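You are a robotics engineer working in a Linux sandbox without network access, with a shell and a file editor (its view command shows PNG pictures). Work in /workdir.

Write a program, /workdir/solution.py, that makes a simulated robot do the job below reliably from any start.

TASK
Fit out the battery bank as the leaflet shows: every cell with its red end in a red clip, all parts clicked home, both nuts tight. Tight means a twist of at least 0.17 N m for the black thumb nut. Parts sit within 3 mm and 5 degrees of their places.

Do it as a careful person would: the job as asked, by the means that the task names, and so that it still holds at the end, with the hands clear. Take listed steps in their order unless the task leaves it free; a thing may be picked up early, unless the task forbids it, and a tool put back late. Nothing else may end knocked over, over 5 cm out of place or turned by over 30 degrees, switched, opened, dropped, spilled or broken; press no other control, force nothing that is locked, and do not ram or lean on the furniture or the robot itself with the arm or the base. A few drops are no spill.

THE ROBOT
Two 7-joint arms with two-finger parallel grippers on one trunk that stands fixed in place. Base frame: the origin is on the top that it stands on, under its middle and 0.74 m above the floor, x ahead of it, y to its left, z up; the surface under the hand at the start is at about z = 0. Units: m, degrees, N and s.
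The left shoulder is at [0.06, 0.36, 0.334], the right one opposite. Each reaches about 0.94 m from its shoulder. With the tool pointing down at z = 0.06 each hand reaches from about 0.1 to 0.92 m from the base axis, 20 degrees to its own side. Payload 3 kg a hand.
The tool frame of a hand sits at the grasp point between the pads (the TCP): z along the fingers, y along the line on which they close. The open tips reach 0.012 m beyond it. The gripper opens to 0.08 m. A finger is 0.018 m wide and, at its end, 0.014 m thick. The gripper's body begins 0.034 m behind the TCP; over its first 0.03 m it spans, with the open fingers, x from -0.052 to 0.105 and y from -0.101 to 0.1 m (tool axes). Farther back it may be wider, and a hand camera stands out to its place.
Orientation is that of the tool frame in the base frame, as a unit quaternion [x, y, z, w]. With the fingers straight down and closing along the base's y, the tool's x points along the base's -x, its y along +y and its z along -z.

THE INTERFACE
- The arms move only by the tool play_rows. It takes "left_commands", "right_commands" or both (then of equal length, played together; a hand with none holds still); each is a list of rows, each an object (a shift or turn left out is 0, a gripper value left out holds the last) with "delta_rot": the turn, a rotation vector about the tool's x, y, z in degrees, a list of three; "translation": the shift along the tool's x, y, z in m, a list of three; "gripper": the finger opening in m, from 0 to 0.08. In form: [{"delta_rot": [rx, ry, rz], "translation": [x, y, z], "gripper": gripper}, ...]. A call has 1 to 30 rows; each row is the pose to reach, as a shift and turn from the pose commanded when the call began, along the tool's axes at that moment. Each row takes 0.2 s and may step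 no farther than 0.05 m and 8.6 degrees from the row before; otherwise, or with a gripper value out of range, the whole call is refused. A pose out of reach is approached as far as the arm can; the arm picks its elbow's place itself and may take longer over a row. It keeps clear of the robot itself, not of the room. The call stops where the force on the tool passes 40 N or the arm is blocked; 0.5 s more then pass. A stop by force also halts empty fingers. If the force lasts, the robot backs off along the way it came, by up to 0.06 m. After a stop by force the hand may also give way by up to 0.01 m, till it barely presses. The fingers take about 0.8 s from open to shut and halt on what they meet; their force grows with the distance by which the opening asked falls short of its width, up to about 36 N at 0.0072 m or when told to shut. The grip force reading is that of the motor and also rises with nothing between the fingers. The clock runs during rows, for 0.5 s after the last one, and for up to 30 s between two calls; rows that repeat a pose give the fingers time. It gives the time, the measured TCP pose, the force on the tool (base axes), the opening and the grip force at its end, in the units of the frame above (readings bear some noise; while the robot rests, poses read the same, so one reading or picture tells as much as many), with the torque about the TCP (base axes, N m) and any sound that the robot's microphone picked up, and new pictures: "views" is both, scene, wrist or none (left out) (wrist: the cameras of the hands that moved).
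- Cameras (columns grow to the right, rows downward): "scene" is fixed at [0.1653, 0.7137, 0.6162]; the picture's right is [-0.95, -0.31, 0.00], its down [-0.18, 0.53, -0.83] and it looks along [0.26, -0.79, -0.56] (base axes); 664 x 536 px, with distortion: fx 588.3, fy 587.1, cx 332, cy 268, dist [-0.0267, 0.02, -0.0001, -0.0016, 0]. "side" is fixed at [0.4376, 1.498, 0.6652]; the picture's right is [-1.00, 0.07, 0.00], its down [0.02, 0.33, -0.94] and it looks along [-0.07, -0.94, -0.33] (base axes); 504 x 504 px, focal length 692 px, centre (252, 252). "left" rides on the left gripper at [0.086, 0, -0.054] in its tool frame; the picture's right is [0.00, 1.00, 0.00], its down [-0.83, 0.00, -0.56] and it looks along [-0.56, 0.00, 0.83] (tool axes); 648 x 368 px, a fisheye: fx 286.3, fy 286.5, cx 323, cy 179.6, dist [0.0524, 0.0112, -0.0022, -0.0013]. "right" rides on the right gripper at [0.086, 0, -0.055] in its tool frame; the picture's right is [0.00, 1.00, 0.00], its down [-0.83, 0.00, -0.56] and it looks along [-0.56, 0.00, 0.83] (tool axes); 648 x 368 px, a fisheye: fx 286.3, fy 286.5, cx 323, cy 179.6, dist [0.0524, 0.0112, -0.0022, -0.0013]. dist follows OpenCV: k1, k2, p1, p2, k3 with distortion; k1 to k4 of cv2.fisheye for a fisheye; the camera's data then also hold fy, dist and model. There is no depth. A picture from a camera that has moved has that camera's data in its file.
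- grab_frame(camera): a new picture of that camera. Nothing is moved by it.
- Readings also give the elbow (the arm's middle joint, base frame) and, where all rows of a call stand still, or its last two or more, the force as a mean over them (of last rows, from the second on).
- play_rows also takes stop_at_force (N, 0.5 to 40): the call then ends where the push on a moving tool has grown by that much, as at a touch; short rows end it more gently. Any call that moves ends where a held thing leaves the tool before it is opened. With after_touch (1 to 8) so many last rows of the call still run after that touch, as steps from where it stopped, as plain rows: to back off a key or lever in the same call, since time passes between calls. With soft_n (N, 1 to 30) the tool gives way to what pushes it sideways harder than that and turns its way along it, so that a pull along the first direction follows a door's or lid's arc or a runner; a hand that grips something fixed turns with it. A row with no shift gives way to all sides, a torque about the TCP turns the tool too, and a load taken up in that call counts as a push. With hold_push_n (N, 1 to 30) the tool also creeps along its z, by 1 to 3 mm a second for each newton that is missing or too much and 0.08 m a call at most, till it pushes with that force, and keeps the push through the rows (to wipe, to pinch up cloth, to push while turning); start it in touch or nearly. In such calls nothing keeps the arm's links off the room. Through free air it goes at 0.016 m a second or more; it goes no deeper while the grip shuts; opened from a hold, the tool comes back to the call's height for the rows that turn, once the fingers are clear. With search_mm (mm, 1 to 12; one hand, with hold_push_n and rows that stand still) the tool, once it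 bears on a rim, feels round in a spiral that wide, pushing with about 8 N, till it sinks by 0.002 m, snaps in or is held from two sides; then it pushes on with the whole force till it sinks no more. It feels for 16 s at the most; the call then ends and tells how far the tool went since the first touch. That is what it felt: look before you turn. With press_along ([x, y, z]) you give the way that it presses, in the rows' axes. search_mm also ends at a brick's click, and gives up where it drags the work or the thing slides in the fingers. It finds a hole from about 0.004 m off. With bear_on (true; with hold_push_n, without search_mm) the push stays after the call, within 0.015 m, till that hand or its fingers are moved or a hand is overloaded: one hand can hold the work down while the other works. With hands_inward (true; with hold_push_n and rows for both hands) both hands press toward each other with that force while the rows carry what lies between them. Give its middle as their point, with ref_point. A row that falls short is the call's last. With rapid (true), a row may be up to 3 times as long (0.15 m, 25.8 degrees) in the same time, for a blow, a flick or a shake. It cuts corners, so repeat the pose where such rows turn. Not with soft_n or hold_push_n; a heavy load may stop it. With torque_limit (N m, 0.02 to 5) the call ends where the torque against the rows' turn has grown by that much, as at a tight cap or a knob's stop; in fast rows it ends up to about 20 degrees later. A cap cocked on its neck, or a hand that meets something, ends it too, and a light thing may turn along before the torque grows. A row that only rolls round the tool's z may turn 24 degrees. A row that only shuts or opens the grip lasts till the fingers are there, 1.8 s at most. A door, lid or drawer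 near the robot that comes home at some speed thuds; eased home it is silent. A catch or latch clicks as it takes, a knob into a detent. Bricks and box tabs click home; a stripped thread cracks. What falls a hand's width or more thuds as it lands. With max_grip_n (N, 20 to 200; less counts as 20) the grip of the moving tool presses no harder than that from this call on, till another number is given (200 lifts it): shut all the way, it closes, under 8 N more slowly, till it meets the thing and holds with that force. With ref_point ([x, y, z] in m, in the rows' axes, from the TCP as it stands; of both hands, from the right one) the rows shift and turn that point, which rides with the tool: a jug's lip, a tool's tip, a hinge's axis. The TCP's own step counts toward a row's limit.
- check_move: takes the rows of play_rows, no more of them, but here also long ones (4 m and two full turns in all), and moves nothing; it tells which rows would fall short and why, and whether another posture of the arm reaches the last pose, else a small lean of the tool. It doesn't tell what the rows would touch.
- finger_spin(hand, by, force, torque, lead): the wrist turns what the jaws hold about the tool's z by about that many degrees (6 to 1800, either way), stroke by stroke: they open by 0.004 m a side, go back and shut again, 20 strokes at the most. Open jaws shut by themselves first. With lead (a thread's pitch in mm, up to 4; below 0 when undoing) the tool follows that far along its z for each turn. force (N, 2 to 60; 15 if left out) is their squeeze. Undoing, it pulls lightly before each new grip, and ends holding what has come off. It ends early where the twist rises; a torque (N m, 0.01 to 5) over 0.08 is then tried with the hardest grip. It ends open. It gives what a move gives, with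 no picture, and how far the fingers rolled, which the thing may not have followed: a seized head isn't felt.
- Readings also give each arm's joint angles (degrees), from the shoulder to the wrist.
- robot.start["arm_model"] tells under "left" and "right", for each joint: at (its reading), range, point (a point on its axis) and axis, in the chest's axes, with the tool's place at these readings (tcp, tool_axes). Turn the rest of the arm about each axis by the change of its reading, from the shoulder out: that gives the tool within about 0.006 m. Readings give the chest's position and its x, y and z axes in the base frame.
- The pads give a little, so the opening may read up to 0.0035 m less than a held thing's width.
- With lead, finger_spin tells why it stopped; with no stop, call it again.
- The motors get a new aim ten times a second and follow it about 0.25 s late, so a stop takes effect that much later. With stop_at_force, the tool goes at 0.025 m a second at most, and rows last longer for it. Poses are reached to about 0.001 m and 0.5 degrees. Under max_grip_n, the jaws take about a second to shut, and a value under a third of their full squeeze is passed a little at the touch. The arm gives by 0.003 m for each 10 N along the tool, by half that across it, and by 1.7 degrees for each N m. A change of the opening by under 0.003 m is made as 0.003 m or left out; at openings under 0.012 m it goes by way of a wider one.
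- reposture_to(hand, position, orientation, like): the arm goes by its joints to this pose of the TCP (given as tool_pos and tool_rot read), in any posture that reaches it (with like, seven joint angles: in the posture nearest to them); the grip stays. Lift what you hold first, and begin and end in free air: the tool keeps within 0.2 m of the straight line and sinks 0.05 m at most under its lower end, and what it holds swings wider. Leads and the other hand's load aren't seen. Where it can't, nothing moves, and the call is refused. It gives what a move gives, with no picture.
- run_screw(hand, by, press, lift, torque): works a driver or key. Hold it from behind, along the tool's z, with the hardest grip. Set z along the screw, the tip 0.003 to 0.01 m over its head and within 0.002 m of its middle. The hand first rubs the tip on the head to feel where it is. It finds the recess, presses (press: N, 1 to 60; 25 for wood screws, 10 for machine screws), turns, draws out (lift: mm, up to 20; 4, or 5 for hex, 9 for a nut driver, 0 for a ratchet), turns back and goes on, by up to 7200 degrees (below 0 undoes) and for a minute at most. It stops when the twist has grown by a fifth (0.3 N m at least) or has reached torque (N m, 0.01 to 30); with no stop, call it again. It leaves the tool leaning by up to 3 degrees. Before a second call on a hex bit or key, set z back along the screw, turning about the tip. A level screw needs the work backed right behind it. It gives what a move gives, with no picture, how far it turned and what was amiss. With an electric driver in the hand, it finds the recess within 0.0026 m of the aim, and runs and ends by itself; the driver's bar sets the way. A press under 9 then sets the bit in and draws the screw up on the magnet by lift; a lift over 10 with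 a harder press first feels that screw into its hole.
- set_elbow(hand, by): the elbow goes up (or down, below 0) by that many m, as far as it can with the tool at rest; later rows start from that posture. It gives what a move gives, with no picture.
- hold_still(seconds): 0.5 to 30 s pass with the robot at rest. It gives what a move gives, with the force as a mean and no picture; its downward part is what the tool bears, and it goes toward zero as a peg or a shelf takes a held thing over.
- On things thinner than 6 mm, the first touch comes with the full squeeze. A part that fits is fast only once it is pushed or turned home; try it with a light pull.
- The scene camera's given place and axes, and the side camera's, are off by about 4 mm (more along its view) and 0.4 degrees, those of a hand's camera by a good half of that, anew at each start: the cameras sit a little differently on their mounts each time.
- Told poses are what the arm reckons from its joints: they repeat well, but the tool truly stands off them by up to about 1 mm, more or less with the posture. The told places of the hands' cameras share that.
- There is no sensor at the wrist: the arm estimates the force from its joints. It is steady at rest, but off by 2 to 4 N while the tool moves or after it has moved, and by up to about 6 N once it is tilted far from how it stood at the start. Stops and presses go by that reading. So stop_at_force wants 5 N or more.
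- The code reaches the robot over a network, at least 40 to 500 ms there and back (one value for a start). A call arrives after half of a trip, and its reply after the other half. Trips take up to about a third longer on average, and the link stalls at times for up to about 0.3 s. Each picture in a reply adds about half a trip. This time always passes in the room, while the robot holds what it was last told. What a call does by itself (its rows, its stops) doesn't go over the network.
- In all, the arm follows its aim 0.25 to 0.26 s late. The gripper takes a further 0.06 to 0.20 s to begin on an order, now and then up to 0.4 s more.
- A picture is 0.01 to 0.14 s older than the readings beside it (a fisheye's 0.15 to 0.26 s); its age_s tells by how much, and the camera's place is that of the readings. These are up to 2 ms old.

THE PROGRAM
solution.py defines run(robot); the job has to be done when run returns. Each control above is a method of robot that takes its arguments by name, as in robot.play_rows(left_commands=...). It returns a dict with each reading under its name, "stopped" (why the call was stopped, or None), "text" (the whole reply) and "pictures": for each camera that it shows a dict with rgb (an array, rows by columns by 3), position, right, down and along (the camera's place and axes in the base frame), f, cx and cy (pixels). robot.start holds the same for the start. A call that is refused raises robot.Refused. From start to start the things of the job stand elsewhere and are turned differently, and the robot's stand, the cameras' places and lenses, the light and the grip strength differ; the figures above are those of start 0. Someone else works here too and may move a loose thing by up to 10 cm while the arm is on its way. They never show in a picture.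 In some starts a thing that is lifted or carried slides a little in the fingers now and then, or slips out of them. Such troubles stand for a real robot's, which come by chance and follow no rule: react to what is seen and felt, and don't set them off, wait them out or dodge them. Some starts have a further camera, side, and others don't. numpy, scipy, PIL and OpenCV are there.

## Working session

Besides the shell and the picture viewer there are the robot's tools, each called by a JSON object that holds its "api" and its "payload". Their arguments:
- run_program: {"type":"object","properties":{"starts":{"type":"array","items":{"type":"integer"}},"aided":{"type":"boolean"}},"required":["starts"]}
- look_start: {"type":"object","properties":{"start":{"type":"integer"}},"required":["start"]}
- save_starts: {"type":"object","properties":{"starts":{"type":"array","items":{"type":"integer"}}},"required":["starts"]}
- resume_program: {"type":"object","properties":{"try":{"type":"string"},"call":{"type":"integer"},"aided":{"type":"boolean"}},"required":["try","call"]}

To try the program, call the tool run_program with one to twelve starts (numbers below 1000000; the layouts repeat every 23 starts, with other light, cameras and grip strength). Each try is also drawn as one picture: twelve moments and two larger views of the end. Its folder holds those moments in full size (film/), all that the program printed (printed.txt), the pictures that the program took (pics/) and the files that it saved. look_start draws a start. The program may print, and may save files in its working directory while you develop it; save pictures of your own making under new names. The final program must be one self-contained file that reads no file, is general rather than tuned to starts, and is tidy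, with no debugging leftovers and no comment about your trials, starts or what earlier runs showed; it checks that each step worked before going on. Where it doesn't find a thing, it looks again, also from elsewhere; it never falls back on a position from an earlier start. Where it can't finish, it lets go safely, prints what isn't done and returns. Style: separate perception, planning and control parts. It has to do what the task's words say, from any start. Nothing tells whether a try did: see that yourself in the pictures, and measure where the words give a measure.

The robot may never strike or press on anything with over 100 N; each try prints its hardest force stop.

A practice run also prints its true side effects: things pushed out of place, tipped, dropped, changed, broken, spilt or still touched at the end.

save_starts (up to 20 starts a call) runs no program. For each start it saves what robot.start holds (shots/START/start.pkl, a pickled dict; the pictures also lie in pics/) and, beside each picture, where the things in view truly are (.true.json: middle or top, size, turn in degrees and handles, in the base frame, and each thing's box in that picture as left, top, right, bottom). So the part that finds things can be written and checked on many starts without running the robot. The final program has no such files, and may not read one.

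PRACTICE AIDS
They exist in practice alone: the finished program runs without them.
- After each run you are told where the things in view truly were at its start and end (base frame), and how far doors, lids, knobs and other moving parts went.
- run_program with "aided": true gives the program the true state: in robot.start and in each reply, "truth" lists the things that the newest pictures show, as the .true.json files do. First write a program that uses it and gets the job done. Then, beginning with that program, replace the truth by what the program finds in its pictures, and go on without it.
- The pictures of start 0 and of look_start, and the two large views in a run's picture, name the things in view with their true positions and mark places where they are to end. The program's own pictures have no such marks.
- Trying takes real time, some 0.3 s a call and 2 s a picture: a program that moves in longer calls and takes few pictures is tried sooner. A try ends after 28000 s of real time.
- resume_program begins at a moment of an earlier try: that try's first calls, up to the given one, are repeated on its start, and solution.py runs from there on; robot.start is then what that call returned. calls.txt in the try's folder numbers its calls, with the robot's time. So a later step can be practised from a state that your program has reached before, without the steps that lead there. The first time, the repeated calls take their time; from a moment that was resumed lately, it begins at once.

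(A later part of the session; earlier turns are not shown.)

```bash
cd /workdir; cat src/46_grasps.py src/48_plans.py src/48_tips.py src/48_turns.py
```

```text
# ======================================================================================
# Planning: grasps
# ======================================================================================

class Grasps:
    """Ways to pinch a part: tool frames in the part's frame, with the width and the weakness of each."""

    # How far the fingertips reach over the faces, and how far beside their middle (mm).
    BITES = (4, 5.5, 7.5, 10, 13, 17)
    ASIDES = (0, -3, 3, -6, 6, -13, 13, -22, 22)

    def __init__(self, frames, widths, costs):
        self.frames, self.widths, self.costs = np.reshape(frames, (-1, 4, 4)), np.array(widths), np.array(costs)

    def __getitem__(self, chosen):
        return Grasps(self.frames[chosen], self.widths[chosen], self.costs[chosen])

    def turned(self, twins):
        """These grasps on the part turned in each of the ways that leave it the same."""
        return Grasps(twins[:, None] @ self.frames, np.tile(self.widths, len(twins)), np.tile(self.costs, len(twins)))

    @staticmethod
    @functools.cache
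    def of(kind):
        rows = []
        for pinch in (*kind.pinches, *kind.makeshift):
            axis, middle, size = pinch
            half, closing = np.array(size) / 2, np.eye(3)[axis]
            makeshift = any(pinch is other for other in kind.makeshift)
            for angle, side, aside in itertools.product(range(0, 360, 15), (1, -1), Grasps.ASIDES):
                ahead = turn(closing, angle)[:3, :3] @ np.roll(closing, 1)
                across = np.cross(closing, ahead)
                if abs(aside) > max(np.abs(across) @ half - 7, 0):
                    continue
                ends = (np.array([-half, half]) - aside * across) / np.where(np.abs(ahead) < 1e-9, 1e-9, ahead)
                enter, leave = ends.min(0).max(), ends.max(0).min()
                for bite in Grasps.BITES:
                    if enter < leave and bite <= leave - enter + 7:
                        point = middle + aside * across + (enter + bite - FINGER_REACH / MM) * ahead
                        ideal = min(13, leave - enter + 3)
                        cost = abs(aside) / 12 + 0.12 * abs(bite - ideal) + 0.45 * max(min(7, ideal) - bite, 0) + 2 * makeshift
                        rows.append((aimed(point * MM, ahead, side * closing), size[axis] * MM, cost))
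        grasps = Grasps(*zip(*rows))
        hands = placed(hand_boxes(grasps.widths + 0.001), grasps.frames)
        grasps = grasps[least_gaps(hands, np.array(kind.shape.boxes(np.eye(4))), 0.001) > 0]
        return grasps.turned(kind.twins[:max(len(kind.twins) // 2, 1)])


def swept(boxes, length):
    """The room that a hand's boxes take while it backs away along its z."""
    boxes = boxes.copy()
    boxes[..., 3, 2] -= length / 2
    boxes[..., 4, 2] += length / 2
    return boxes


def loaded(kind, grasp, width):
    """The boxes of a hand and of the part that it holds, in the tool frame."""
    return np.r_[hand_boxes(width), kind.shape.boxes(inv(grasp))]


def lean_of(tools):
    """The degrees by which tools lean from pointing straight down."""
    return np.degrees(np.arccos(np.clip(-tools[..., 2, 2], -1, 1)))


def bearing_of(T):
    """A key that is the same for frames that are turned alike."""
    return tuple(np.round(T[:3, 1:3].ravel() * 12 + 0.1).astype(int))
# ======================================================================================
# Planning: from where a part is to its place
# ======================================================================================

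HANDS = ("left", "right")
OTHER = {"left": "right", "right": "left"}


class Hold:
    """One hand's grasp on a part at one spot, and the straight way that the hand comes and goes by."""

    def __init__(self, hand, grasp, width, cost=0.0, tool=None, opening=None, ways=(), seats=False):
        self.hand, self.grasp, self.width, self.cost = hand, grasp, width, cost
        self.tool, self.opening, self.ways, self.seats = tool, opening, ways, seats
        self.way = self.path = self.room = self.lack = self.tried = None

    def family(self):
        """Holds of one family are so alike that the arm reaches all of them or none."""
        return self.tool is not None and (self.hand, self.seats, bearing_of(self.tool))


class Planner:
    """Chooses grasps and postures that bring one part to its place, by way of the other hand if need be."""

    HOVER = 0.05
    SEAT_WAYS = (EZ * 0.04, EZ * 0.028)
    PASS_OPENING = 0.011
    # The clearance wanted between two hands that pass a part, and the least that will do.
    PASS_ROOMS = (0.0035, 0.002)

    def __init__(self, models, boxes, joints, kind, place, barred=()):
        self.models, self.joints, self.kind, self.place = models, joints, kind, place
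        self.boxes = np.array(list(boxes) + POLE + [b for model in models.values() for b in foot_boxes(model)])
        self.alone = {hand: Space(models[hand], boxes) for hand in HANDS}
        self.spaces = {hand: self.alone[hand].beside(models[OTHER[hand]], READY, hand_boxes(FULL_OPENING))
                       for hand in HANDS}
        self.grasps = Grasps.of(kind)
        self.barred, self.misses = barred, collections.Counter()
        self.reached_seats, self.takers = functools.cache(self.reached_seats), functools.cache(self.takers)

    def openings(self, tools, widths, spares, least, wanted):
        """For each tool frame: the best opening beyond the part's width (0 if none has the least room), and its cost."""
        openings, costs = np.zeros(len(tools)), np.full(len(tools), np.inf)
        for spare in spares:
            narrow = 60 * (spares[0] - np.minimum(spare, FULL_OPENING - widths))
            todo = np.flatnonzero((costs > narrow) & (widths + spares[-1] <= FULL_OPENING))
            wide = np.minimum(widths[todo] + spare, FULL_OPENING)
            room = least_gaps(placed(hand_boxes(wide), tools[todo]), self.boxes, 0.004)
            cost = np.where(room > least, narrow[todo] + 400 * np.maximum(wanted - room, 0), np.inf)
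            better = cost < costs[todo]
            openings[todo[better]], costs[todo[better]] = wide[better], cost[better]
        return openings, costs

    def picks(self, pose):
        """The holds on a part that lies at this pose, best first."""
        tools = moved(pose, EZ * max(-self.kind.shape.lowest(pose), 0)) @ self.grasps.frames
        keep = (lean_of(tools) < 66) & (np.abs(tools[:, 2, 1]) < 0.6)
        keep[keep] = floor_gaps(placed(hand_boxes(self.grasps.widths[keep]), tools[keep])) > 0.0008
        grasps, tools = self.grasps[keep], tools[keep]
        openings, tight = self.openings(tools, grasps.widths, (0.016, 0.010, 0.0065, 0.004, 0.003), 0.0002, 0.003)
        costs = grasps.costs + (lean_of(tools) / 35) ** 2 + 4 * np.abs(tools[:, 2, 1]) + tight
        return [Hold(hand, grasps.frames[k], grasps.widths[k], costs[k], tools[k], openings[k],
                     [unit(EZ * up - tools[k, :3, 2]) * self.HOVER for up in ((100, 0.5) if abs(tools[k, 2, 1]) < 0.1 else (0,))])
                for k in np.argsort(costs) if openings[k] for hand in HANDS]

    def seatings(self, grasps, twins):
        """The ways to put the part in its place with these grasps: grasp number, tool, opening and cost."""
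        tools = (self.place @ twins)[:, None] @ grasps.frames
        slant = np.abs(tools[..., 2, 1])
        off_middle = np.linalg.norm((tools[..., :3, 3] + 0.006 * tools[..., :3, 2] - self.place[:3, 3])[..., :2], axis=-1)
        allowed = (lean_of(tools) < 50) & (off_middle < 0.016) & (slant < (0.55 if self.kind is CELL else 0.2))
        index = np.nonzero(allowed)[1]
        grasps, tools = grasps[index], tools[allowed]
        openings, tight = self.openings(tools, grasps.widths, (0.010, 0.006, 0.0025), 0.0002, 0)
        costs = grasps.costs + (lean_of(tools) / 18) ** 2 + 100 * off_middle[allowed] + 3 * slant[allowed] + tight / 2
        return [(index[k], tools[k], openings[k], costs[k]) for k in np.argsort(costs) if openings[k]]

    def seat(self, hand, grasp, width, tool, opening, cost):
        return Hold(hand, grasp, width, cost, tool, opening, self.SEAT_WAYS, seats=True)

    def seat_holds(self):
        return [self.seat(hand, self.grasps.frames[k], self.grasps.widths[k], *rest)
                for k, *rest in self.seatings(self.grasps, self.kind.twins[:1]) for hand in HANDS]

    def posture_costs(self, hand, postures, room):
        """What speaks against each posture: a long way, joints near their ends, a straight elbow, little room."""
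        return (0.25 * effort(self.joints[hand], postures) + 0.15 * effort(READY, postures)
                + 0.12 * np.maximum(16 - self.models[hand].spare(postures), 0)
                + 0.04 * np.maximum(70 - postures[:, 3], 0) + 40 * np.maximum(0.03 - room, 0))

    def path_along(self, space, joints, tools, load, spare=1.2):
        """The postures by which an arm follows a row of tool frames from a posture, if it has room to."""
        path = space.model.follow(joints, tools)
        if path is None or space.model.spare(path).min() < spare or path[:, 3].min() < 36 or space.link_room(path, load).min() < 0:
            return None
        return path

    def find_path(self, space, hold):
        """Gives a hold the way and the postures by which the arm comes to it; returns their cost, or None."""
        load, hold.lack = hand_boxes(hold.opening), np.inf
        postures = space.model.postures(hold.tool, 0.5, 2.5)
        postures = postures[postures[:, 3] > 40]
        if not len(postures):
            return None
        rows = [(way, np.array([moved(hold.tool, way * share) for share in np.linspace(0, 1, 5)])) for way in hold.ways]
        rooms = [space.hand_room(tools, load, 0.002).min() for _, tools in rows]
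        rows, hold.lack = [row for row, room in zip(rows, rooms) if room >= 0], -max(rooms)
        if not rows:
            return None
        postures = postures[np.unique(postures // 7, axis=0, return_index=True)[1]]
        postures = postures[np.argsort(self.posture_costs(hold.hand, postures, 1))]
        if len(postures) > 70:
            postures = postures[np.unique(np.geomspace(10, len(postures) + 9, 60).round().astype(int)) - 10]
        room = space.link_room(postures, load)
        costs, hold.lack = self.posture_costs(hold.hand, postures, room), -room.max()
        usable = [k for k in np.argsort(costs) if room[k] > 0.002]
        for spare, (way, tools), k in itertools.product((3.5, 1.2), rows, usable[:3] + usable[3:9:3] + usable[9::6]):
            path = self.path_along(space, postures[k], tools, load, spare)
            if path is not None:
                hold.way, hold.path = way, path[::-1]
                return costs[k] + 100 * (np.linalg.norm(hold.ways[0]) - np.linalg.norm(way)) + 2 * (spare < 2)
        return None

    def reaches(self, hold):
        """Whether the arm can come to a hold on the bench; the hold then has its path. Near misses count little."""
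        if hold.tool is not None and not hold.tried and hold.family not in self.barred and self.misses[hold.family] < 4:
            hold.cost += 0.4 * (self.find_path(self.spaces[hold.hand], hold) or 0)
            hold.tried = True
            self.misses[hold.family] += (hold.path is None) * (1 if hold.lack > 0.012 else 0.15)
        return hold.tool is None or hold.path is not None

    def passable(self, giver, frames, widths):
        """For each of the grasps: the clearance of the two hands while it takes the part from the giver."""
        frames = inv(giver.grasp) @ frames
        coming = placed(swept(hand_boxes(np.minimum(widths + self.PASS_OPENING, FULL_OPENING)), self.HOVER), frames)
        room = least_gaps(coming, hand_boxes(giver.width), 0.006)
        fit = room > 0
        leaving = swept(hand_boxes(min(giver.width + self.PASS_OPENING, FULL_OPENING)), self.HOVER)
        room[fit] = np.minimum(room[fit], least_gaps(placed(hand_boxes(widths[fit]), frames[fit]), leaving, 0.006))
        for k in np.flatnonzero(fit) if self.barred else ():
            room[k] *= bearing_of(frames[k]) not in self.barred
        return room

    def in_air(self, hold, pose):
        """A hand's grasp on a part that is held out at this pose, as a hold that is come to from behind."""
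        tool = pose @ hold.grasp
        return Hold(hold.hand, hold.grasp, hold.width, 0, tool, min(hold.width + self.PASS_OPENING, FULL_OPENING),
                    (-tool[:3, 2] * self.HOVER,))

    def find_path_beside(self, taking, joints):
        """Finds the taker's path while the giver stands in this posture."""
        return self.find_path(self.alone[taking.hand].beside(self.models[OTHER[taking.hand]], joints, np.zeros((0, 5, 3))), taking)

    def meeting(self, giver, taker):
        """Where two hands pass the part: the giver's and the taker's hold there, with their paths."""
        first, second = (giver, taker) if giver.hand == "left" else (taker, giver)
        a, b = first.grasp[:3, 2], second.grasp[:3, 2]
        if a @ b > 0.9:
            return None
        own = inv(aimed(self.kind.middle, a + b + 1e-3 * first.grasp[:3, 0], b - a))
        found = []
        for height, ahead, side, roll, yaw, lean in MEETING_SPOTS:
            pose = shift(ahead, side + 0.4 * self.place[1, 3], height) @ turn(EZ, yaw) @ turn(EX, lean) @ turn(EY, 180 + roll) @ own
            holds = giving, taking = self.in_air(giver, pose), self.in_air(taker, pose)
            if any(h.family in self.barred or self.alone[h.hand].hand_room(h.tool[None], loaded(self.kind, h.grasp, h.opening))[0] < 0.025
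                   for h in holds):
                continue
            giving.cost = self.find_path(self.spaces[giver.hand], giving)
            taking.cost = giving.cost and self.find_path_beside(taking, giving.path[-1])
            if taking.cost:
                taking.room = self.passable(giver, taker.grasp[None], np.array([taker.width]))[0]
                found.append(holds)
                if len(found) == 3:
                    break
        return min(found, key=lambda holds: holds[0].cost + holds[1].cost, default=None)

    def taking_anew(self, giver, taking, pose):
        """The taker's hold now that the part is seen to be at this pose in the giver's hand; None if it no longer fits."""
        room = self.passable(giver, taking.grasp[None], np.array([taking.width]))[0]
        hold = self.in_air(taking, pose)
        if room > min(self.PASS_ROOMS[0], taking.room) - 0.0008 and self.find_path_beside(hold, self.joints[giver.hand]):
            return hold
        return None

    def direct(self, starts):
        """The best two holds by which the hand that has the part puts it in its place."""
        grasps = Grasps([s.grasp for s in starts], [s.width for s in starts], [s.cost for s in starts])
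        found = {}
        for k, *rest in self.seatings(grasps, self.kind.twins):
            start = starts[k]
            seat = self.seat(start.hand, start.grasp, start.width, *rest)
            if found and (len(found) > 7 or rest[-1] > min(cost for cost, _ in found.values()) - 0.3):
                break
            if (start.family, seat.family) not in found and self.reaches(start) and self.reaches(seat):
                found[start.family, seat.family] = seat.cost + start.cost - grasps.costs[k], [start, seat]
        return min(found.values(), key=lambda c: c[0], default=(0, None))[1]

    def reached_seats(self, hand):
        """The best seat holds that an arm reaches, of as many families as can be."""
        seats = []
        for alike, seat in itertools.product((6, 24), self.seat_holds):
            if (seat.hand == hand and len(seats) < 48 and seat not in seats
                    and sum(other.family == seat.family for other in seats) < alike and self.reaches(seat)):
                seats.append(seat)
        return seats

    def takers(self, hand, passes, least):
        """The grasps of a hand from which the part gets to its place with no or one more pass, each with all its costs."""
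        seats = self.reached_seats(OTHER[hand] if passes else hand)
        if not passes:
            return Grasps([s.grasp for s in seats], [s.width for s in seats], [s.cost for s in seats])
        middles = self.grasps[self.grasps.costs < 1.9]
        middles = middles[np.random.default_rng(0).permutation(len(middles.costs))[:2000]]
        onward = np.full(len(middles.costs), np.inf)
        for seat in seats[::len(seats) // 24 + 1]:
            onward = np.minimum(onward, seat.cost + self.pass_costs(seat, middles, least))
        middles.costs = middles.costs + onward
        return middles[np.argsort(middles.costs)[:min(np.isfinite(onward).sum(), 600 // len(self.kind.twins))]]

    def pass_costs(self, hold, grasps, least):
        room = self.passable(hold, grasps.frames, grasps.widths)
        return np.where(room > least, 300 * (0.006 - room), np.inf)

    def chains(self, starts, passes, least):
        """Pairs of a first hold and the other hand's that takes the part from it, with so many passes to come; best first."""
        found, tried = [], 0
        for start in starts:
            takers = self.takers(OTHER[start.hand], passes, least)
            if tried > 60 or (len(found) > 5 and start.cost + takers.costs.min(initial=9) > min(found, key=lambda c: c[0])[0]):
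                break
            if len(takers.costs) and self.reaches(start):
                tried += 1
                takers = takers.turned(self.kind.twins)
                costs = start.cost + takers.costs + self.pass_costs(start, takers, least)
                best = {bearing_of(takers.frames[k]): k for k in np.argsort(costs)[:np.isfinite(costs).sum()][200::-1]}
                found += [(costs[k], start, Hold(OTHER[start.hand], takers.frames[k], takers.widths[k]))
                          for k in sorted(best.values(), key=costs.__getitem__)[:6 if len(starts) == 1 else 2]]
        return [holds for _, *holds in sorted(found, key=lambda c: c[0])]

    def has_plan(self, pose):
        """Whether the part could be brought to its place if it lay at this pose."""
        self.misses.clear()
        return self.plan(self.picks(pose))[0] is not None

    def plan(self, starts, passed=False):
        """One of these holds and the next on the way to the part's place, with the meeting of the hands if that is a pass.

        Two roomy passes are better than a tight one, unless the part has been passed already.
        """
        holds = self.direct(starts) if starts else None
        ways = [(passes, least) for least in self.PASS_ROOMS for passes in (0, 1)]
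        return (holds, None) if holds else self.passing(starts, sorted(ways, key=lambda way: passed * way[0]))

    def passing(self, starts, ways):
        """The first pass from hand to hand, by the first way that works: a number of later passes and a least clearance."""
        for passes, least in ways:
            for holds in self.chains(starts, passes, least)[:8]:
                meeting = self.meeting(*holds)
                if meeting and (not passes or self.passing(holds[1:], [(0, least)])[0]):
                    return holds, meeting
        return None, None


def reachable_pose(models, boxes, kind, place):
    """The pose to bring a part to: its place, or where no arm quite reaches that, the place leaned a little toward one."""
    poses = [place] + [place @ turn(unit(np.cross(EZ, apply(inv(place), model.shoulder))), 2) for model in models.values()]
    for pose in poses:
        planner = Planner(models, boxes, dict.fromkeys(HANDS, READY), kind, pose)
        if any(itertools.islice(filter(planner.reaches, planner.seat_holds), 3, None)):
            return pose
    return place


# Spots for passing a part, nearest first: height, x and y (m), then roll, yaw and lean (degrees).
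MEETING_SPOTS = sorted(itertools.product((0.19, 0.24, 0.3), (0.38, 0.45), (0.0, -0.1, 0.1), (0, -35, 35, 70, -70), (0, -25, 25), (0, -20, 20)),
                       key=lambda s: 12 * s[0] + 4 * abs(s[1] - 0.38) + 6 * abs(s[2]) + (abs(s[3]) + 2 * abs(s[4]) + 2 * abs(s[5])) / 80)[:150]


# ======================================================================================
# Planning: drawing a part into the open with a fingertip, and setting a part down
# ======================================================================================

def top_of(thing, aside=np.zeros(3)):
    """The point of a part's upper side that lies over its middle, or this far beside it."""
    over = thing.spot + aside + EZ * 0.1
    return over - EZ * min(ray_depths(over, -EZ[None], np.array(thing.boxes(["body"])), np.zeros((0, 4))).min(), 0.2)


def touch_points(thing):
    """Where a fingertip may press on a part: over its middle, or on a level top not too near the rim."""
    ring = np.array([turn(EZ, angle)[:3, 0] for angle in range(0, 360, 30)])
    middle = top_of(thing)
    return np.array([middle] + [middle + aside for aside in np.r_[ring * 0.004, ring * 0.007, ring * 0.01]
                                if all(abs(top_of(thing, aside + 0.0035 * side)[2] - middle[2]) < 0.001 for side in ring)])


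def fingertip_frames(points, count, random):
    """Random tool frames that have the lowest part of a fingertip at one of the points; with their openings and costs."""
    spread = np.where(np.arange(count) < count / 8, 0.2, 1)
    pitch, roll = (np.round(random.uniform(-most, most, count) * spread / 4) * 4 for most in (64, 36))
    tools = np.tile(np.eye(4), (count, 1, 1))
    tools[:, :3, :3] = Rotation.from_euler("ZYX", np.c_[random.uniform(0, 360, count), 180 + pitch, roll], degrees=True).as_matrix()
    openings = FULL_OPENING * (roll != 0) * (random.random(count) < 0.6)
    corners = np.c_[np.sign(tools[:, 2, :2].round(6)) * np.c_[np.full(count, 0.009), 0.014 + openings / 2], np.full(count, -FINGER_REACH)]
    chosen = points[random.integers(len(points), size=count) * (spread == 1)]
    tools[:, :3, 3] = chosen + np.einsum("nij,nj->ni", tools[:, :3, :3], corners)
    return tools, openings, lean_of(tools) / 15 + 1.5 * (openings > 0) + 150 * np.linalg.norm(chosen - points[0], axis=1)


def touches_on(planner, thing, random, count=24):
    """Holds that set a fingertip on top of a part, best first."""
    points, found = touch_points(thing), []
    spaces = [planner.spaces[hand].tight() for hand in HANDS]
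    slants = [EZ * 0.028 + turn(EZ, angle)[:3, 0] * 0.03 for angle in range(0, 360, 60)]
    for _ in range(12):
        tools, openings, costs = fingertip_frames(points, 5000, random)
        room = np.array([space.hand_room(tools, hand_boxes(openings), 0.02) for space in spaces])
        costs = np.where(room > 0.001, costs + 400 * np.maximum(0.005 - room, 0) + 40 * (0.02 - room), np.inf)
        for side, k in zip(*np.unravel_index(np.argsort(costs, axis=None)[:np.isfinite(costs).sum()], costs.shape)):
            hold = Hold(HANDS[side], None, 0.0, costs[side, k], tools[k], openings[k],
                        [unit(EZ * up - tools[k, :3, 2]) * planner.HOVER for up in (0, 1, 100)] + slants)
            cost = hold.family not in planner.barred and planner.find_path(spaces[side], hold)
            if cost and planner.spaces[hold.hand].room(hold.path[0], hand_boxes(hold.opening))[0] > 0.005:
                hold.cost += 0.4 * cost
                found.append(hold)
                if len(found) == count:
                    return sorted(found, key=lambda hold: hold.cost)
    return sorted(found, key=lambda hold: hold.cost)


def can_stroke(planner, hold, stroke):
    """Whether the arm has room to make a level stroke from a hold and to lift off."""
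    shifts = np.r_[np.linspace(0 * stroke, stroke, int(np.linalg.norm(stroke) / 0.012) + 2), [stroke + hold.way]]
    tools = np.array([moved(hold.tool, offset) for offset in shifts])
    space, load = planner.spaces[hold.hand].tight(), hand_boxes(hold.opening)
    return space.hand_room(tools, load, 0.002).min() > 0.001 and planner.path_along(space, hold.path[-1], tools, load) is not None


def crampedness(planner, boxes, frames, needed=()):
    """For a part's boxes carried by each frame: its gap to other things, and how badly a hand, or all needed, get at it."""
    movers = placed(boxes, frames)
    spots = movers[:, 0, 3]
    gaps = least_gaps(movers, planner.boxes, 0.05)
    tall = point_gaps(spots * [1, 1, 0] + EZ * 0.07, planner.alone["right"].tall).min(1)
    away = {hand: np.linalg.norm((spots - model.shoulder)[:, :2], axis=1) for hand, model in planner.models.items()}
    near = np.min(list(away.values()), 0)
    far = np.max([near] + [away[hand] for hand in needed], 0)
    return gaps, (3 * np.maximum(1 - gaps / 0.026, 0) + 0.5 * (1 - gaps / 0.05) + 4 * np.maximum(1 - tall / 0.135, 0)
                  + 12 * np.maximum(1 - near / 0.31, 0) + 12 * np.maximum(far / 0.68 - 1, 0))


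def drag_of(planner, thing, random):
    """A hold and a stroke that draw a part over the bench toward where it can be grasped; None if there are no such."""
    lengths = np.r_[0, 3, 7, 12:220:8] * MM
    bearings = np.radians(np.arange(0, 360, 5))
    strokes = np.c_[np.cos(bearings), np.sin(bearings), 0 * bearings][:, None] * lengths[:, None]
    frames = np.array([frame(stroke) for stroke in strokes.reshape(-1, 3)])
    gaps, cramped = (v.reshape(strokes.shape[:2]) for v in crampedness(planner, np.array(thing.boxes(["body"])), frames))
    free = np.logical_and.accumulate(gaps > min(gaps[0, 0], 0.003) - 0.0015, 1) & (lengths > 0.01)
    if thing.kind is CELL:
        free &= np.abs(unit(strokes) @ thing.pose[:3, 1]) > 0.93
    touches = touches_on(planner, thing, random) if free.any() else []
    tried, found = [], []
    for k in np.argsort((cramped + lengths / 0.15)[free]) if touches else ():
        stroke = strokes[free][k]
        if len(tried) == 200 or len(found) == 12:
            break
        if all(np.linalg.norm(stroke - other) > 0.25 * np.linalg.norm(stroke) for other in tried):
            tried.append(stroke)
            picks = planner.picks(moved(thing.pose, stroke))
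            hold = (picks or not found) and next((hold for hold in touches if can_stroke(planner, hold, stroke)), None)
            planner.misses.clear()
            if hold and planner.plan(picks)[0]:
                return hold, stroke
            if hold:
                found.append((cramped[0, 0] - cramped[free][k] + 9 * any(map(planner.reaches, picks)), hold, stroke))
    gain, *drag = max(found, key=lambda option: option[0], default=[0])
    return drag if gain > 0.3 else None


def rest_for(planner, held, board, random):
    """A hold at which a hand sets what it has on an open part of the bench, from where it gets to its place if can be."""
    shape, ahead = planner.kind.shape, held.grasp[:3, 2]
    under = max(shape.rests, key=lambda direction: direction @ ahead)
    lying = turn(EY, 180) @ inv(aimed((0, 0, 0), under if under @ ahead > 0.8 else ahead, held.grasp[:3, 1]))
    lying[2, 3] = max(-shape.lowest(lying), 0.0015 - floor_gaps(placed(hand_boxes(held.width), (lying @ held.grasp)[None]))[0])
    spots = np.c_[random.uniform(*np.transpose(WORK_AREA) * MM, (2000, 2)), np.zeros(2000)]
    poses = np.array([board @ frame(spot) @ turn(EZ, 15 * random.integers(24)) @ lying for spot in spots])
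    seaters = [hand for hand in HANDS if planner.reached_seats(hand)]
    gaps, cramped = crampedness(planner, np.array(shape.boxes(np.eye(4))), poses, [held.hand] + seaters * (len(seaters) == 1))
    found = []
    for k in np.argsort(cramped + 9 * (gaps < 0.004))[:150]:
        hold = Hold(held.hand, held.grasp, held.width, 0, poses[k] @ held.grasp, min(held.width + 0.012, FULL_OPENING), (EZ * 0.06,))
        if (len(found) < 8 and gaps[k] > 0.004 and hold.family not in planner.barred
                and planner.find_path(planner.spaces[held.hand], hold)):
            if planner.has_plan(poses[k]):
                return hold
            found.append(hold)
    return found[0] if found else None


# ======================================================================================
# Planning: turning a nut
# ======================================================================================

NUT_WIDTH = 0.0236
# The shortest and the longest stroke of the hand (degrees).
SHORT_STROKE, LONG_STROKE = 40, 140


def stroke_from(space, joints, load):
    """The stroke that a hand can make about its z while its joints keep off their ends: its start and length (degrees)."""
    tool, ends = space.model.tool(joints), []
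    for step in (-10, 10):
        end, path = 0, joints[None]
        while abs(end) < 2 * LONG_STROKE:
            path = space.model.follow(path[0], [tool @ turn(EZ, end + step)])
            if path is None or space.model.spare(path)[0] < 3.2 or path[0, 3] < 40 or space.room(path, load)[0] < 0.002:
                break
            end += step
        ends.append(end)
    length = min(ends[1] - ends[0], LONG_STROKE)
    return max((sum(ends) - length) / 2, -170), length


def turning_hold(planner):
    """The hold for turning a nut at any height on its stud, with an arm that is not folded up and has long strokes."""
    found = []
    for hand, yaw in itertools.product(HANDS, range(0, 360, 15)):
        grasp = shift(z=0.0175) @ turn(EZ, yaw) @ turn(EY, 180)
        hold = Hold(hand, grasp, NUT_WIDTH, 0, planner.place @ grasp, NUT_WIDTH + 0.008, (EZ * 0.035,))
        if planner.reaches(hold):
            length = stroke_from(planner.spaces[hand], hold.path[-1], hand_boxes(hold.opening))[1]
            if length >= SHORT_STROKE:
                found.append((hold.cost + 3 * LONG_STROKE / length + 2 * (hold.path[-1, 3] > 155), hold))
    return min(found, key=lambda option: option[0], default=[None])[-1]
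```

```bash
cd /workdir; cat src/50_control.py src/52_crew.py src/54_finding.py
```

```text
# ======================================================================================
# Control: one arm
# ======================================================================================

class Trouble(Exception):
    """A step did not go as it should, and may be tried again."""


class Missing(Trouble):
    """A part is not where it was thought to be."""


class Impasse(Exception):
    """A step cannot be done."""


# How the arm gives (N/m).
STIFFNESS = 2800


def as_list(values):
    return [float(v) for v in values]


class Arm:
    """One arm with its hand and camera."""

    def __init__(self, robot, hand):
        self.robot, self.hand = robot, hand
        self.model = ArmModel(robot.start, hand)
        self.part = self.hold = None
        self.sounds = ""
        self.read(robot.start)
        self.mount = inv(self.pose) @ View(robot.start["pictures"][hand]).pose

    def read(self, reply, aim=None):
        """Takes in a reply. The arm stands off the pose that it aims at only while it presses on something."""
        hand = self.hand
        self.pose = frame(reply[hand + "_tool_pos"], Rotation.from_quat(reply[hand + "_tool_rot"]).as_matrix())
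        self.joints, self.width = np.array(reply[hand + "_joint angles"]), reply[hand + "_width"]
        self.force, self.stopped = np.array(reply[hand + "_ft_force"]), reply.get("stopped") or ""
        self.sounds += str(reply.get("heard") or "")
        self.aim = aim if aim is not None and not self.stopped and np.linalg.norm(self.force) > 5 else self.pose

    @property
    def part_pose(self):
        return self.pose @ inv(self.hold.grasp)

    @property
    def load(self):
        """The boxes of the hand and of what it holds, in the tool frame."""
        return loaded(self.part, self.hold.grasp, self.width) if self.part else hand_boxes(self.width)

    def grips(self, width):
        """Whether the shut fingers are as far apart as a thing of this width keeps them."""
        return -0.004 < self.width - width < 0.002

    def hop(self, joints):
        """Goes to a posture by the joints; tells whether the robot took the order."""
        aim = self.model.tool(joints)
        try:
            self.read(self.robot.reposture_to(hand=self.hand, position=as_list(aim[:3, 3]), like=as_list(joints),
                                              orientation=as_list(Rotation.from_matrix(aim[:3, :3]).as_quat())))
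        except self.robot.Refused:
            return False
        return True

    def play(self, steps, opening=None, **options):
        """Plays rows given as twists from the present aim."""
        rows = [{"translation": as_list(step[:3]), "delta_rot": as_list(np.degrees(step[3:]))} for step in steps]
        if opening is not None:
            rows[0]["gripper"] = float(opening)
        aim = None if "hold_push_n" in options else self.aim @ twist(steps[-1])
        try:
            self.read(self.robot.play_rows(**{self.hand + "_commands": rows}, **options), aim)
        except self.robot.Refused as refusal:
            raise Trouble(f"the {self.hand} arm refused a move") from refusal

    def line(self, *legs, pace=4, **options):
        """Moves the tool along straight legs, each a pose and a speed (m/s), turning by the pace (degrees a row) at most.

        Tells why it stopped short, if it did.
        """
        poses = [self.aim]
        for tool, speed in legs:
            start, step = poses[-1], untwist(inv(poses[-1]) @ tool)
            count = int(max(np.linalg.norm(step[:3]) / (0.2 * speed), np.linalg.norm(step[3:]) / np.radians(pace), 0.05) + 0.95)
            poses += [start @ twist(step * (k + 1) / count) for k in range(count)]
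        for first in range(1, len(poses), 30):
            rows = poses[first:first + 30]
            self.play([untwist(inv(self.aim) @ pose) for pose in rows], **options)
            distance, angle = gap(self.pose, rows[-1])
            if not self.stopped and (distance > 0.003 + np.linalg.norm(self.force) / STIFFNESS or angle > 4):
                self.stopped, self.aim = "it fell short", self.pose
            if self.stopped:
                break
        return self.stopped

    def grip(self, opening):
        self.play([np.zeros(6)], opening)

    def feel_for_hole(self, reach, push):
        """Bears straight down and feels round in a spiral till what the hand holds sinks in."""
        self.play([np.zeros(6)] * 3, hold_push_n=push, search_mm=reach / MM, press_along=as_list(-self.pose[2, :3]))

    def spin(self, degrees, torque, pitch):
        """Turns what lies between the fingers down a thread, and lets go; returns how far the fingers rolled."""
        reply = self.robot.finger_spin(hand=self.hand, by=float(degrees), force=15, torque=torque, lead=pitch / MM)
        self.read(reply)
        return reply.get("fingers rolled", 0)

    def look(self):
        view = View(self.robot.grab_frame(camera=self.hand)["pictures"][self.hand], self.hand, self.pose)
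        view.pose = view.tool @ self.mount
        return view


# ======================================================================================
# Control: both arms over the bench
# ======================================================================================

class Crew:
    """Moves the two arms, one at a time, clear of each other and of what stands on the bench."""

    def __init__(self, robot):
        self.arms = {hand: Arm(robot, hand) for hand in HANDS}
        self.models = {hand: arm.model for hand, arm in self.arms.items()}
        self.feet = POLE + [b for model in self.models.values() for b in foot_boxes(model)]
        self.bench = None
        self.random = np.random.default_rng(1)

    def other(self, arm):
        return self.arms[OTHER[arm.hand]]

    def space(self, arm, other_joints=None):
        """The room for free moves; they pass over the height of any loose part, seen or not."""
        other, bench = self.other(arm), self.bench
        boxes = bench.obstacles() + [box_mm(bench.board, *WORK_AREA, (0, TALLEST_PART))] if bench else []
        return Space(arm.model, boxes).beside(other.model, other.joints if other_joints is None else other_joints, other.load)

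    def travel(self, arm, goal):
        """Takes an arm through free air to a posture, with as much room as there is."""
        space = self.space(arm)
        for attempt, room in enumerate((0.018, 0.018, 0.011, 0.011, 0.006, 0.006)):
            router = Router(space, arm.load, arm.joints, goal, room, self.random)
            hops = router.route(straight=attempt != 1)
            if hops and self.hop_along(arm, router, hops):
                return
        raise Trouble(f"the {arm.hand} arm has no way to where it is needed")

    @staticmethod
    def hop_along(arm, router, hops):
        """Tells whether the arm got through all hops. One that the robot refuses is halved, or if short, made by rows."""
        for _ in range(len(hops) + 12):
            if not hops or not router.clear(arm.joints, hops[0]):
                break
            if not arm.hop(hops[0]):
                if effort(arm.joints, hops[0]) > 0.4:
                    hops.insert(0, (arm.joints + hops[0]) / 2)
                    continue
                arm.line((arm.model.tool(hops[0]), 0.08))
                if "force" not in arm.stopped and (arm.stopped or np.abs(arm.joints - hops[0]).max() > 15):
                    return False
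            if arm.stopped:
                raise Trouble(f"the {arm.hand} arm was stopped on its way")
            hops.pop(0)
        return not hops

    def park(self, arm):
        if np.abs(arm.joints - READY)[:6].max() > 4:
            self.travel(arm, np.r_[READY[:6], np.clip(arm.joints[6], -45, 45)])

    def look_at(self, target, distance, rise, earlier=(), hands=HANDS):
        """Takes a picture of a spot from a new side, with whichever hand gets there best."""
        for _ in range(3):
            options = []
            for arm in (self.arms[hand] for hand in hands):
                cost, posture = viewpoint(self.space(arm, READY), arm.mount, arm.load, arm.joints, target, distance, rise,
                                          [view.pose for view in earlier], self.random)
                if posture is not None:
                    options.append((cost + 0.45 * effort(np.r_[self.other(arm).joints[:6], 0], READY), posture, arm))
            if options:
                _, posture, arm = min(options, key=lambda option: option[0])
                with contextlib.suppress(Trouble):
                    self.park(self.other(arm))
                    self.travel(arm, posture)
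                    return self.look(arm)
        return None

    def look(self, arm):
        """A picture from where the hand is, with what is known to stand in its way."""
        view = arm.look()
        view.hands = [b for a in self.arms.values()
                      for b in placed(hand_boxes(a.hold.width + 0.005 if a.part else a.width, False), a.pose[None])[0]]
        view.balls = np.concatenate([np.c_[a.model.forward(a.joints)[1][0], ArmModel.RADIUS][ArmModel.LINK < (7 if a is arm else 8)]
                                     for a in self.arms.values()])
        if self.bench:
            self.bench.furnish(view)
        return view


# ======================================================================================
# Control: looking for things
# ======================================================================================

class Finder:
    """Takes the hand cameras to where the bench wants looking at."""

    LOOKOUT = np.array([18.0, -33, 0, 126, 0, 121, 10])
    # Spots round the board (its frame, mm) from over which the whole bench is seen.
    SURVEY = [(-170, 150), (170, 130), (-190, -150), (160, -180), (-120, -440), (170, -440)]

    def __init__(self, crew):
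        self.crew = crew

    @property
    def bench(self):
        return self.crew.bench

    def look_at(self, spot, distance, rise, earlier=(), hands=HANDS):
        """A list of one picture of the bench round a spot, or an empty one if no camera gets there."""
        view = self.crew.look_at(np.r_[spot[:2], max(spot[2] + 0.022, 0.045)], distance, rise, earlier, hands)
        return [view] if view else []

    def take_bearings(self):
        """Finds the board and the leaflet, learns how the cameras sit, and takes stock of the parts."""
        crew, views = self.crew, []
        for arm in crew.arms.values():
            crew.park(arm)
        for swing in (0, 25, -12, 12):
            for arm in crew.arms.values():
                if swing:
                    crew.park(crew.other(arm))
                crew.travel(arm, self.LOOKOUT + swing * np.eye(7)[0])
                views.append(crew.look(arm))
            board = find_board(views)
            if board is not None and self.calibrate_on(board, views):
                break
        else:
            raise Impasse("the board is nowhere to be seen")
        self.bench.spot_leaflet(views)
        for x, y in self.SURVEY:
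            views += self.look_at(apply(self.bench.board, (x * MM, y * MM, 0)), 0.27, 78)
        self.bench.spot_leaflet(views)
        for view in views:
            self.bench.take_in(view)
        self.bench.take_stock()

    def calibrate_on(self, board, views):
        """Adds pictures of the board's marks to the views and sets both arms right by them; tells whether that worked."""
        crew = self.crew
        crew.bench, close = Bench(board, crew.feet), []
        for hand in HANDS:
            own = []
            for distance, rise in ((0.26, 75), (0.17, 62), (0.17, 62), (0.17, 62)):
                own += self.look_at(board[:3, 3], distance, rise, own, (hand,))
            close += own
        board, mounts, counts = calibrate(views + close, board, {hand: arm.mount for hand, arm in crew.arms.items()})
        views += close
        if min(counts.values()) < 12:
            return False
        self.bench.board = board
        for hand, arm in crew.arms.items():
            arm.mount = mounts[hand]
        for view in views:
            view.pose = view.tool @ mounts[view.hand]
        return True

    def inspect(self, thing):
        """Looks at a loose thing from close by till it is plain how it lies; returns it as now known, or None."""
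        bench, views, found = self.bench, [], None
        for count in range(1, 6):
            for view in self.look_at(thing.spot, 0.13, 55, views):
                bench.take_in(view)
                views.append(view)
                if count > 1 and not shows(view, found or thing):
                    views, found = [view], None
            if views and count != 2:
                found = bench.identify(thing.kind.colour, (found or thing).spot, views[-3:], True, found or thing)
                if not found or (found.lead > 100 and (len(views) >= 3 or (found.flat and not found.kind.pinned))):
                    break
        bench.loose.remove(thing)
        if not found:
            self.look_round(thing.spot)
            return None
        bench.loose = [other for other in bench.loose if other not in bench.clashes(found)] + [found]
        bench.review(found, views[-3:])
        return found

    def look_round(self, spot):
        """Takes stock anew round a spot where things have changed."""
        bench, views = self.bench, []
        bench.forget(spot, 0.13)
        for _ in range(2):
            for view in self.look_at(spot, 0.24, 76, views):
                bench.take_in(view)
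                views.append(view)
        bench.take_stock(region=bench.around(spot, 0.16))

    def find(self, kind):
        """A loose part of this kind, seen from close by; of several, the one nearest to the board."""
        bench, sweeps = self.bench, 0
        for _ in range(40):
            likely = [thing for thing in bench.loose
                      if thing.kind is kind or (thing.kind.colour == kind.colour and not thing.inspected)]
            if likely:
                thing = self.inspect(max(likely, key=lambda t: (t.kind is kind, not t.awkward, min(t.credence, 0.5),
                                                                -np.linalg.norm(t.spot - bench.board[:3, 3]))))
                if thing and thing.kind is kind:
                    return thing
                continue
            spot, want = bench.least_known(kind.colour)
            if want < 0.08:
                if sweeps == 2:
                    break
                sweeps += 1
                bench.forget(spot, np.inf)
                for thing in bench.loose:
                    thing.inspected &= thing.kind.colour != kind.colour
            for view in self.look_at(spot, 0.24 - 0.03 * sweeps, 76 - 12 * sweeps):
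                bench.take_in(view)
            bench.take_stock([kind.colour])
        raise Impasse(f"no {kind.name} is to be found")
```

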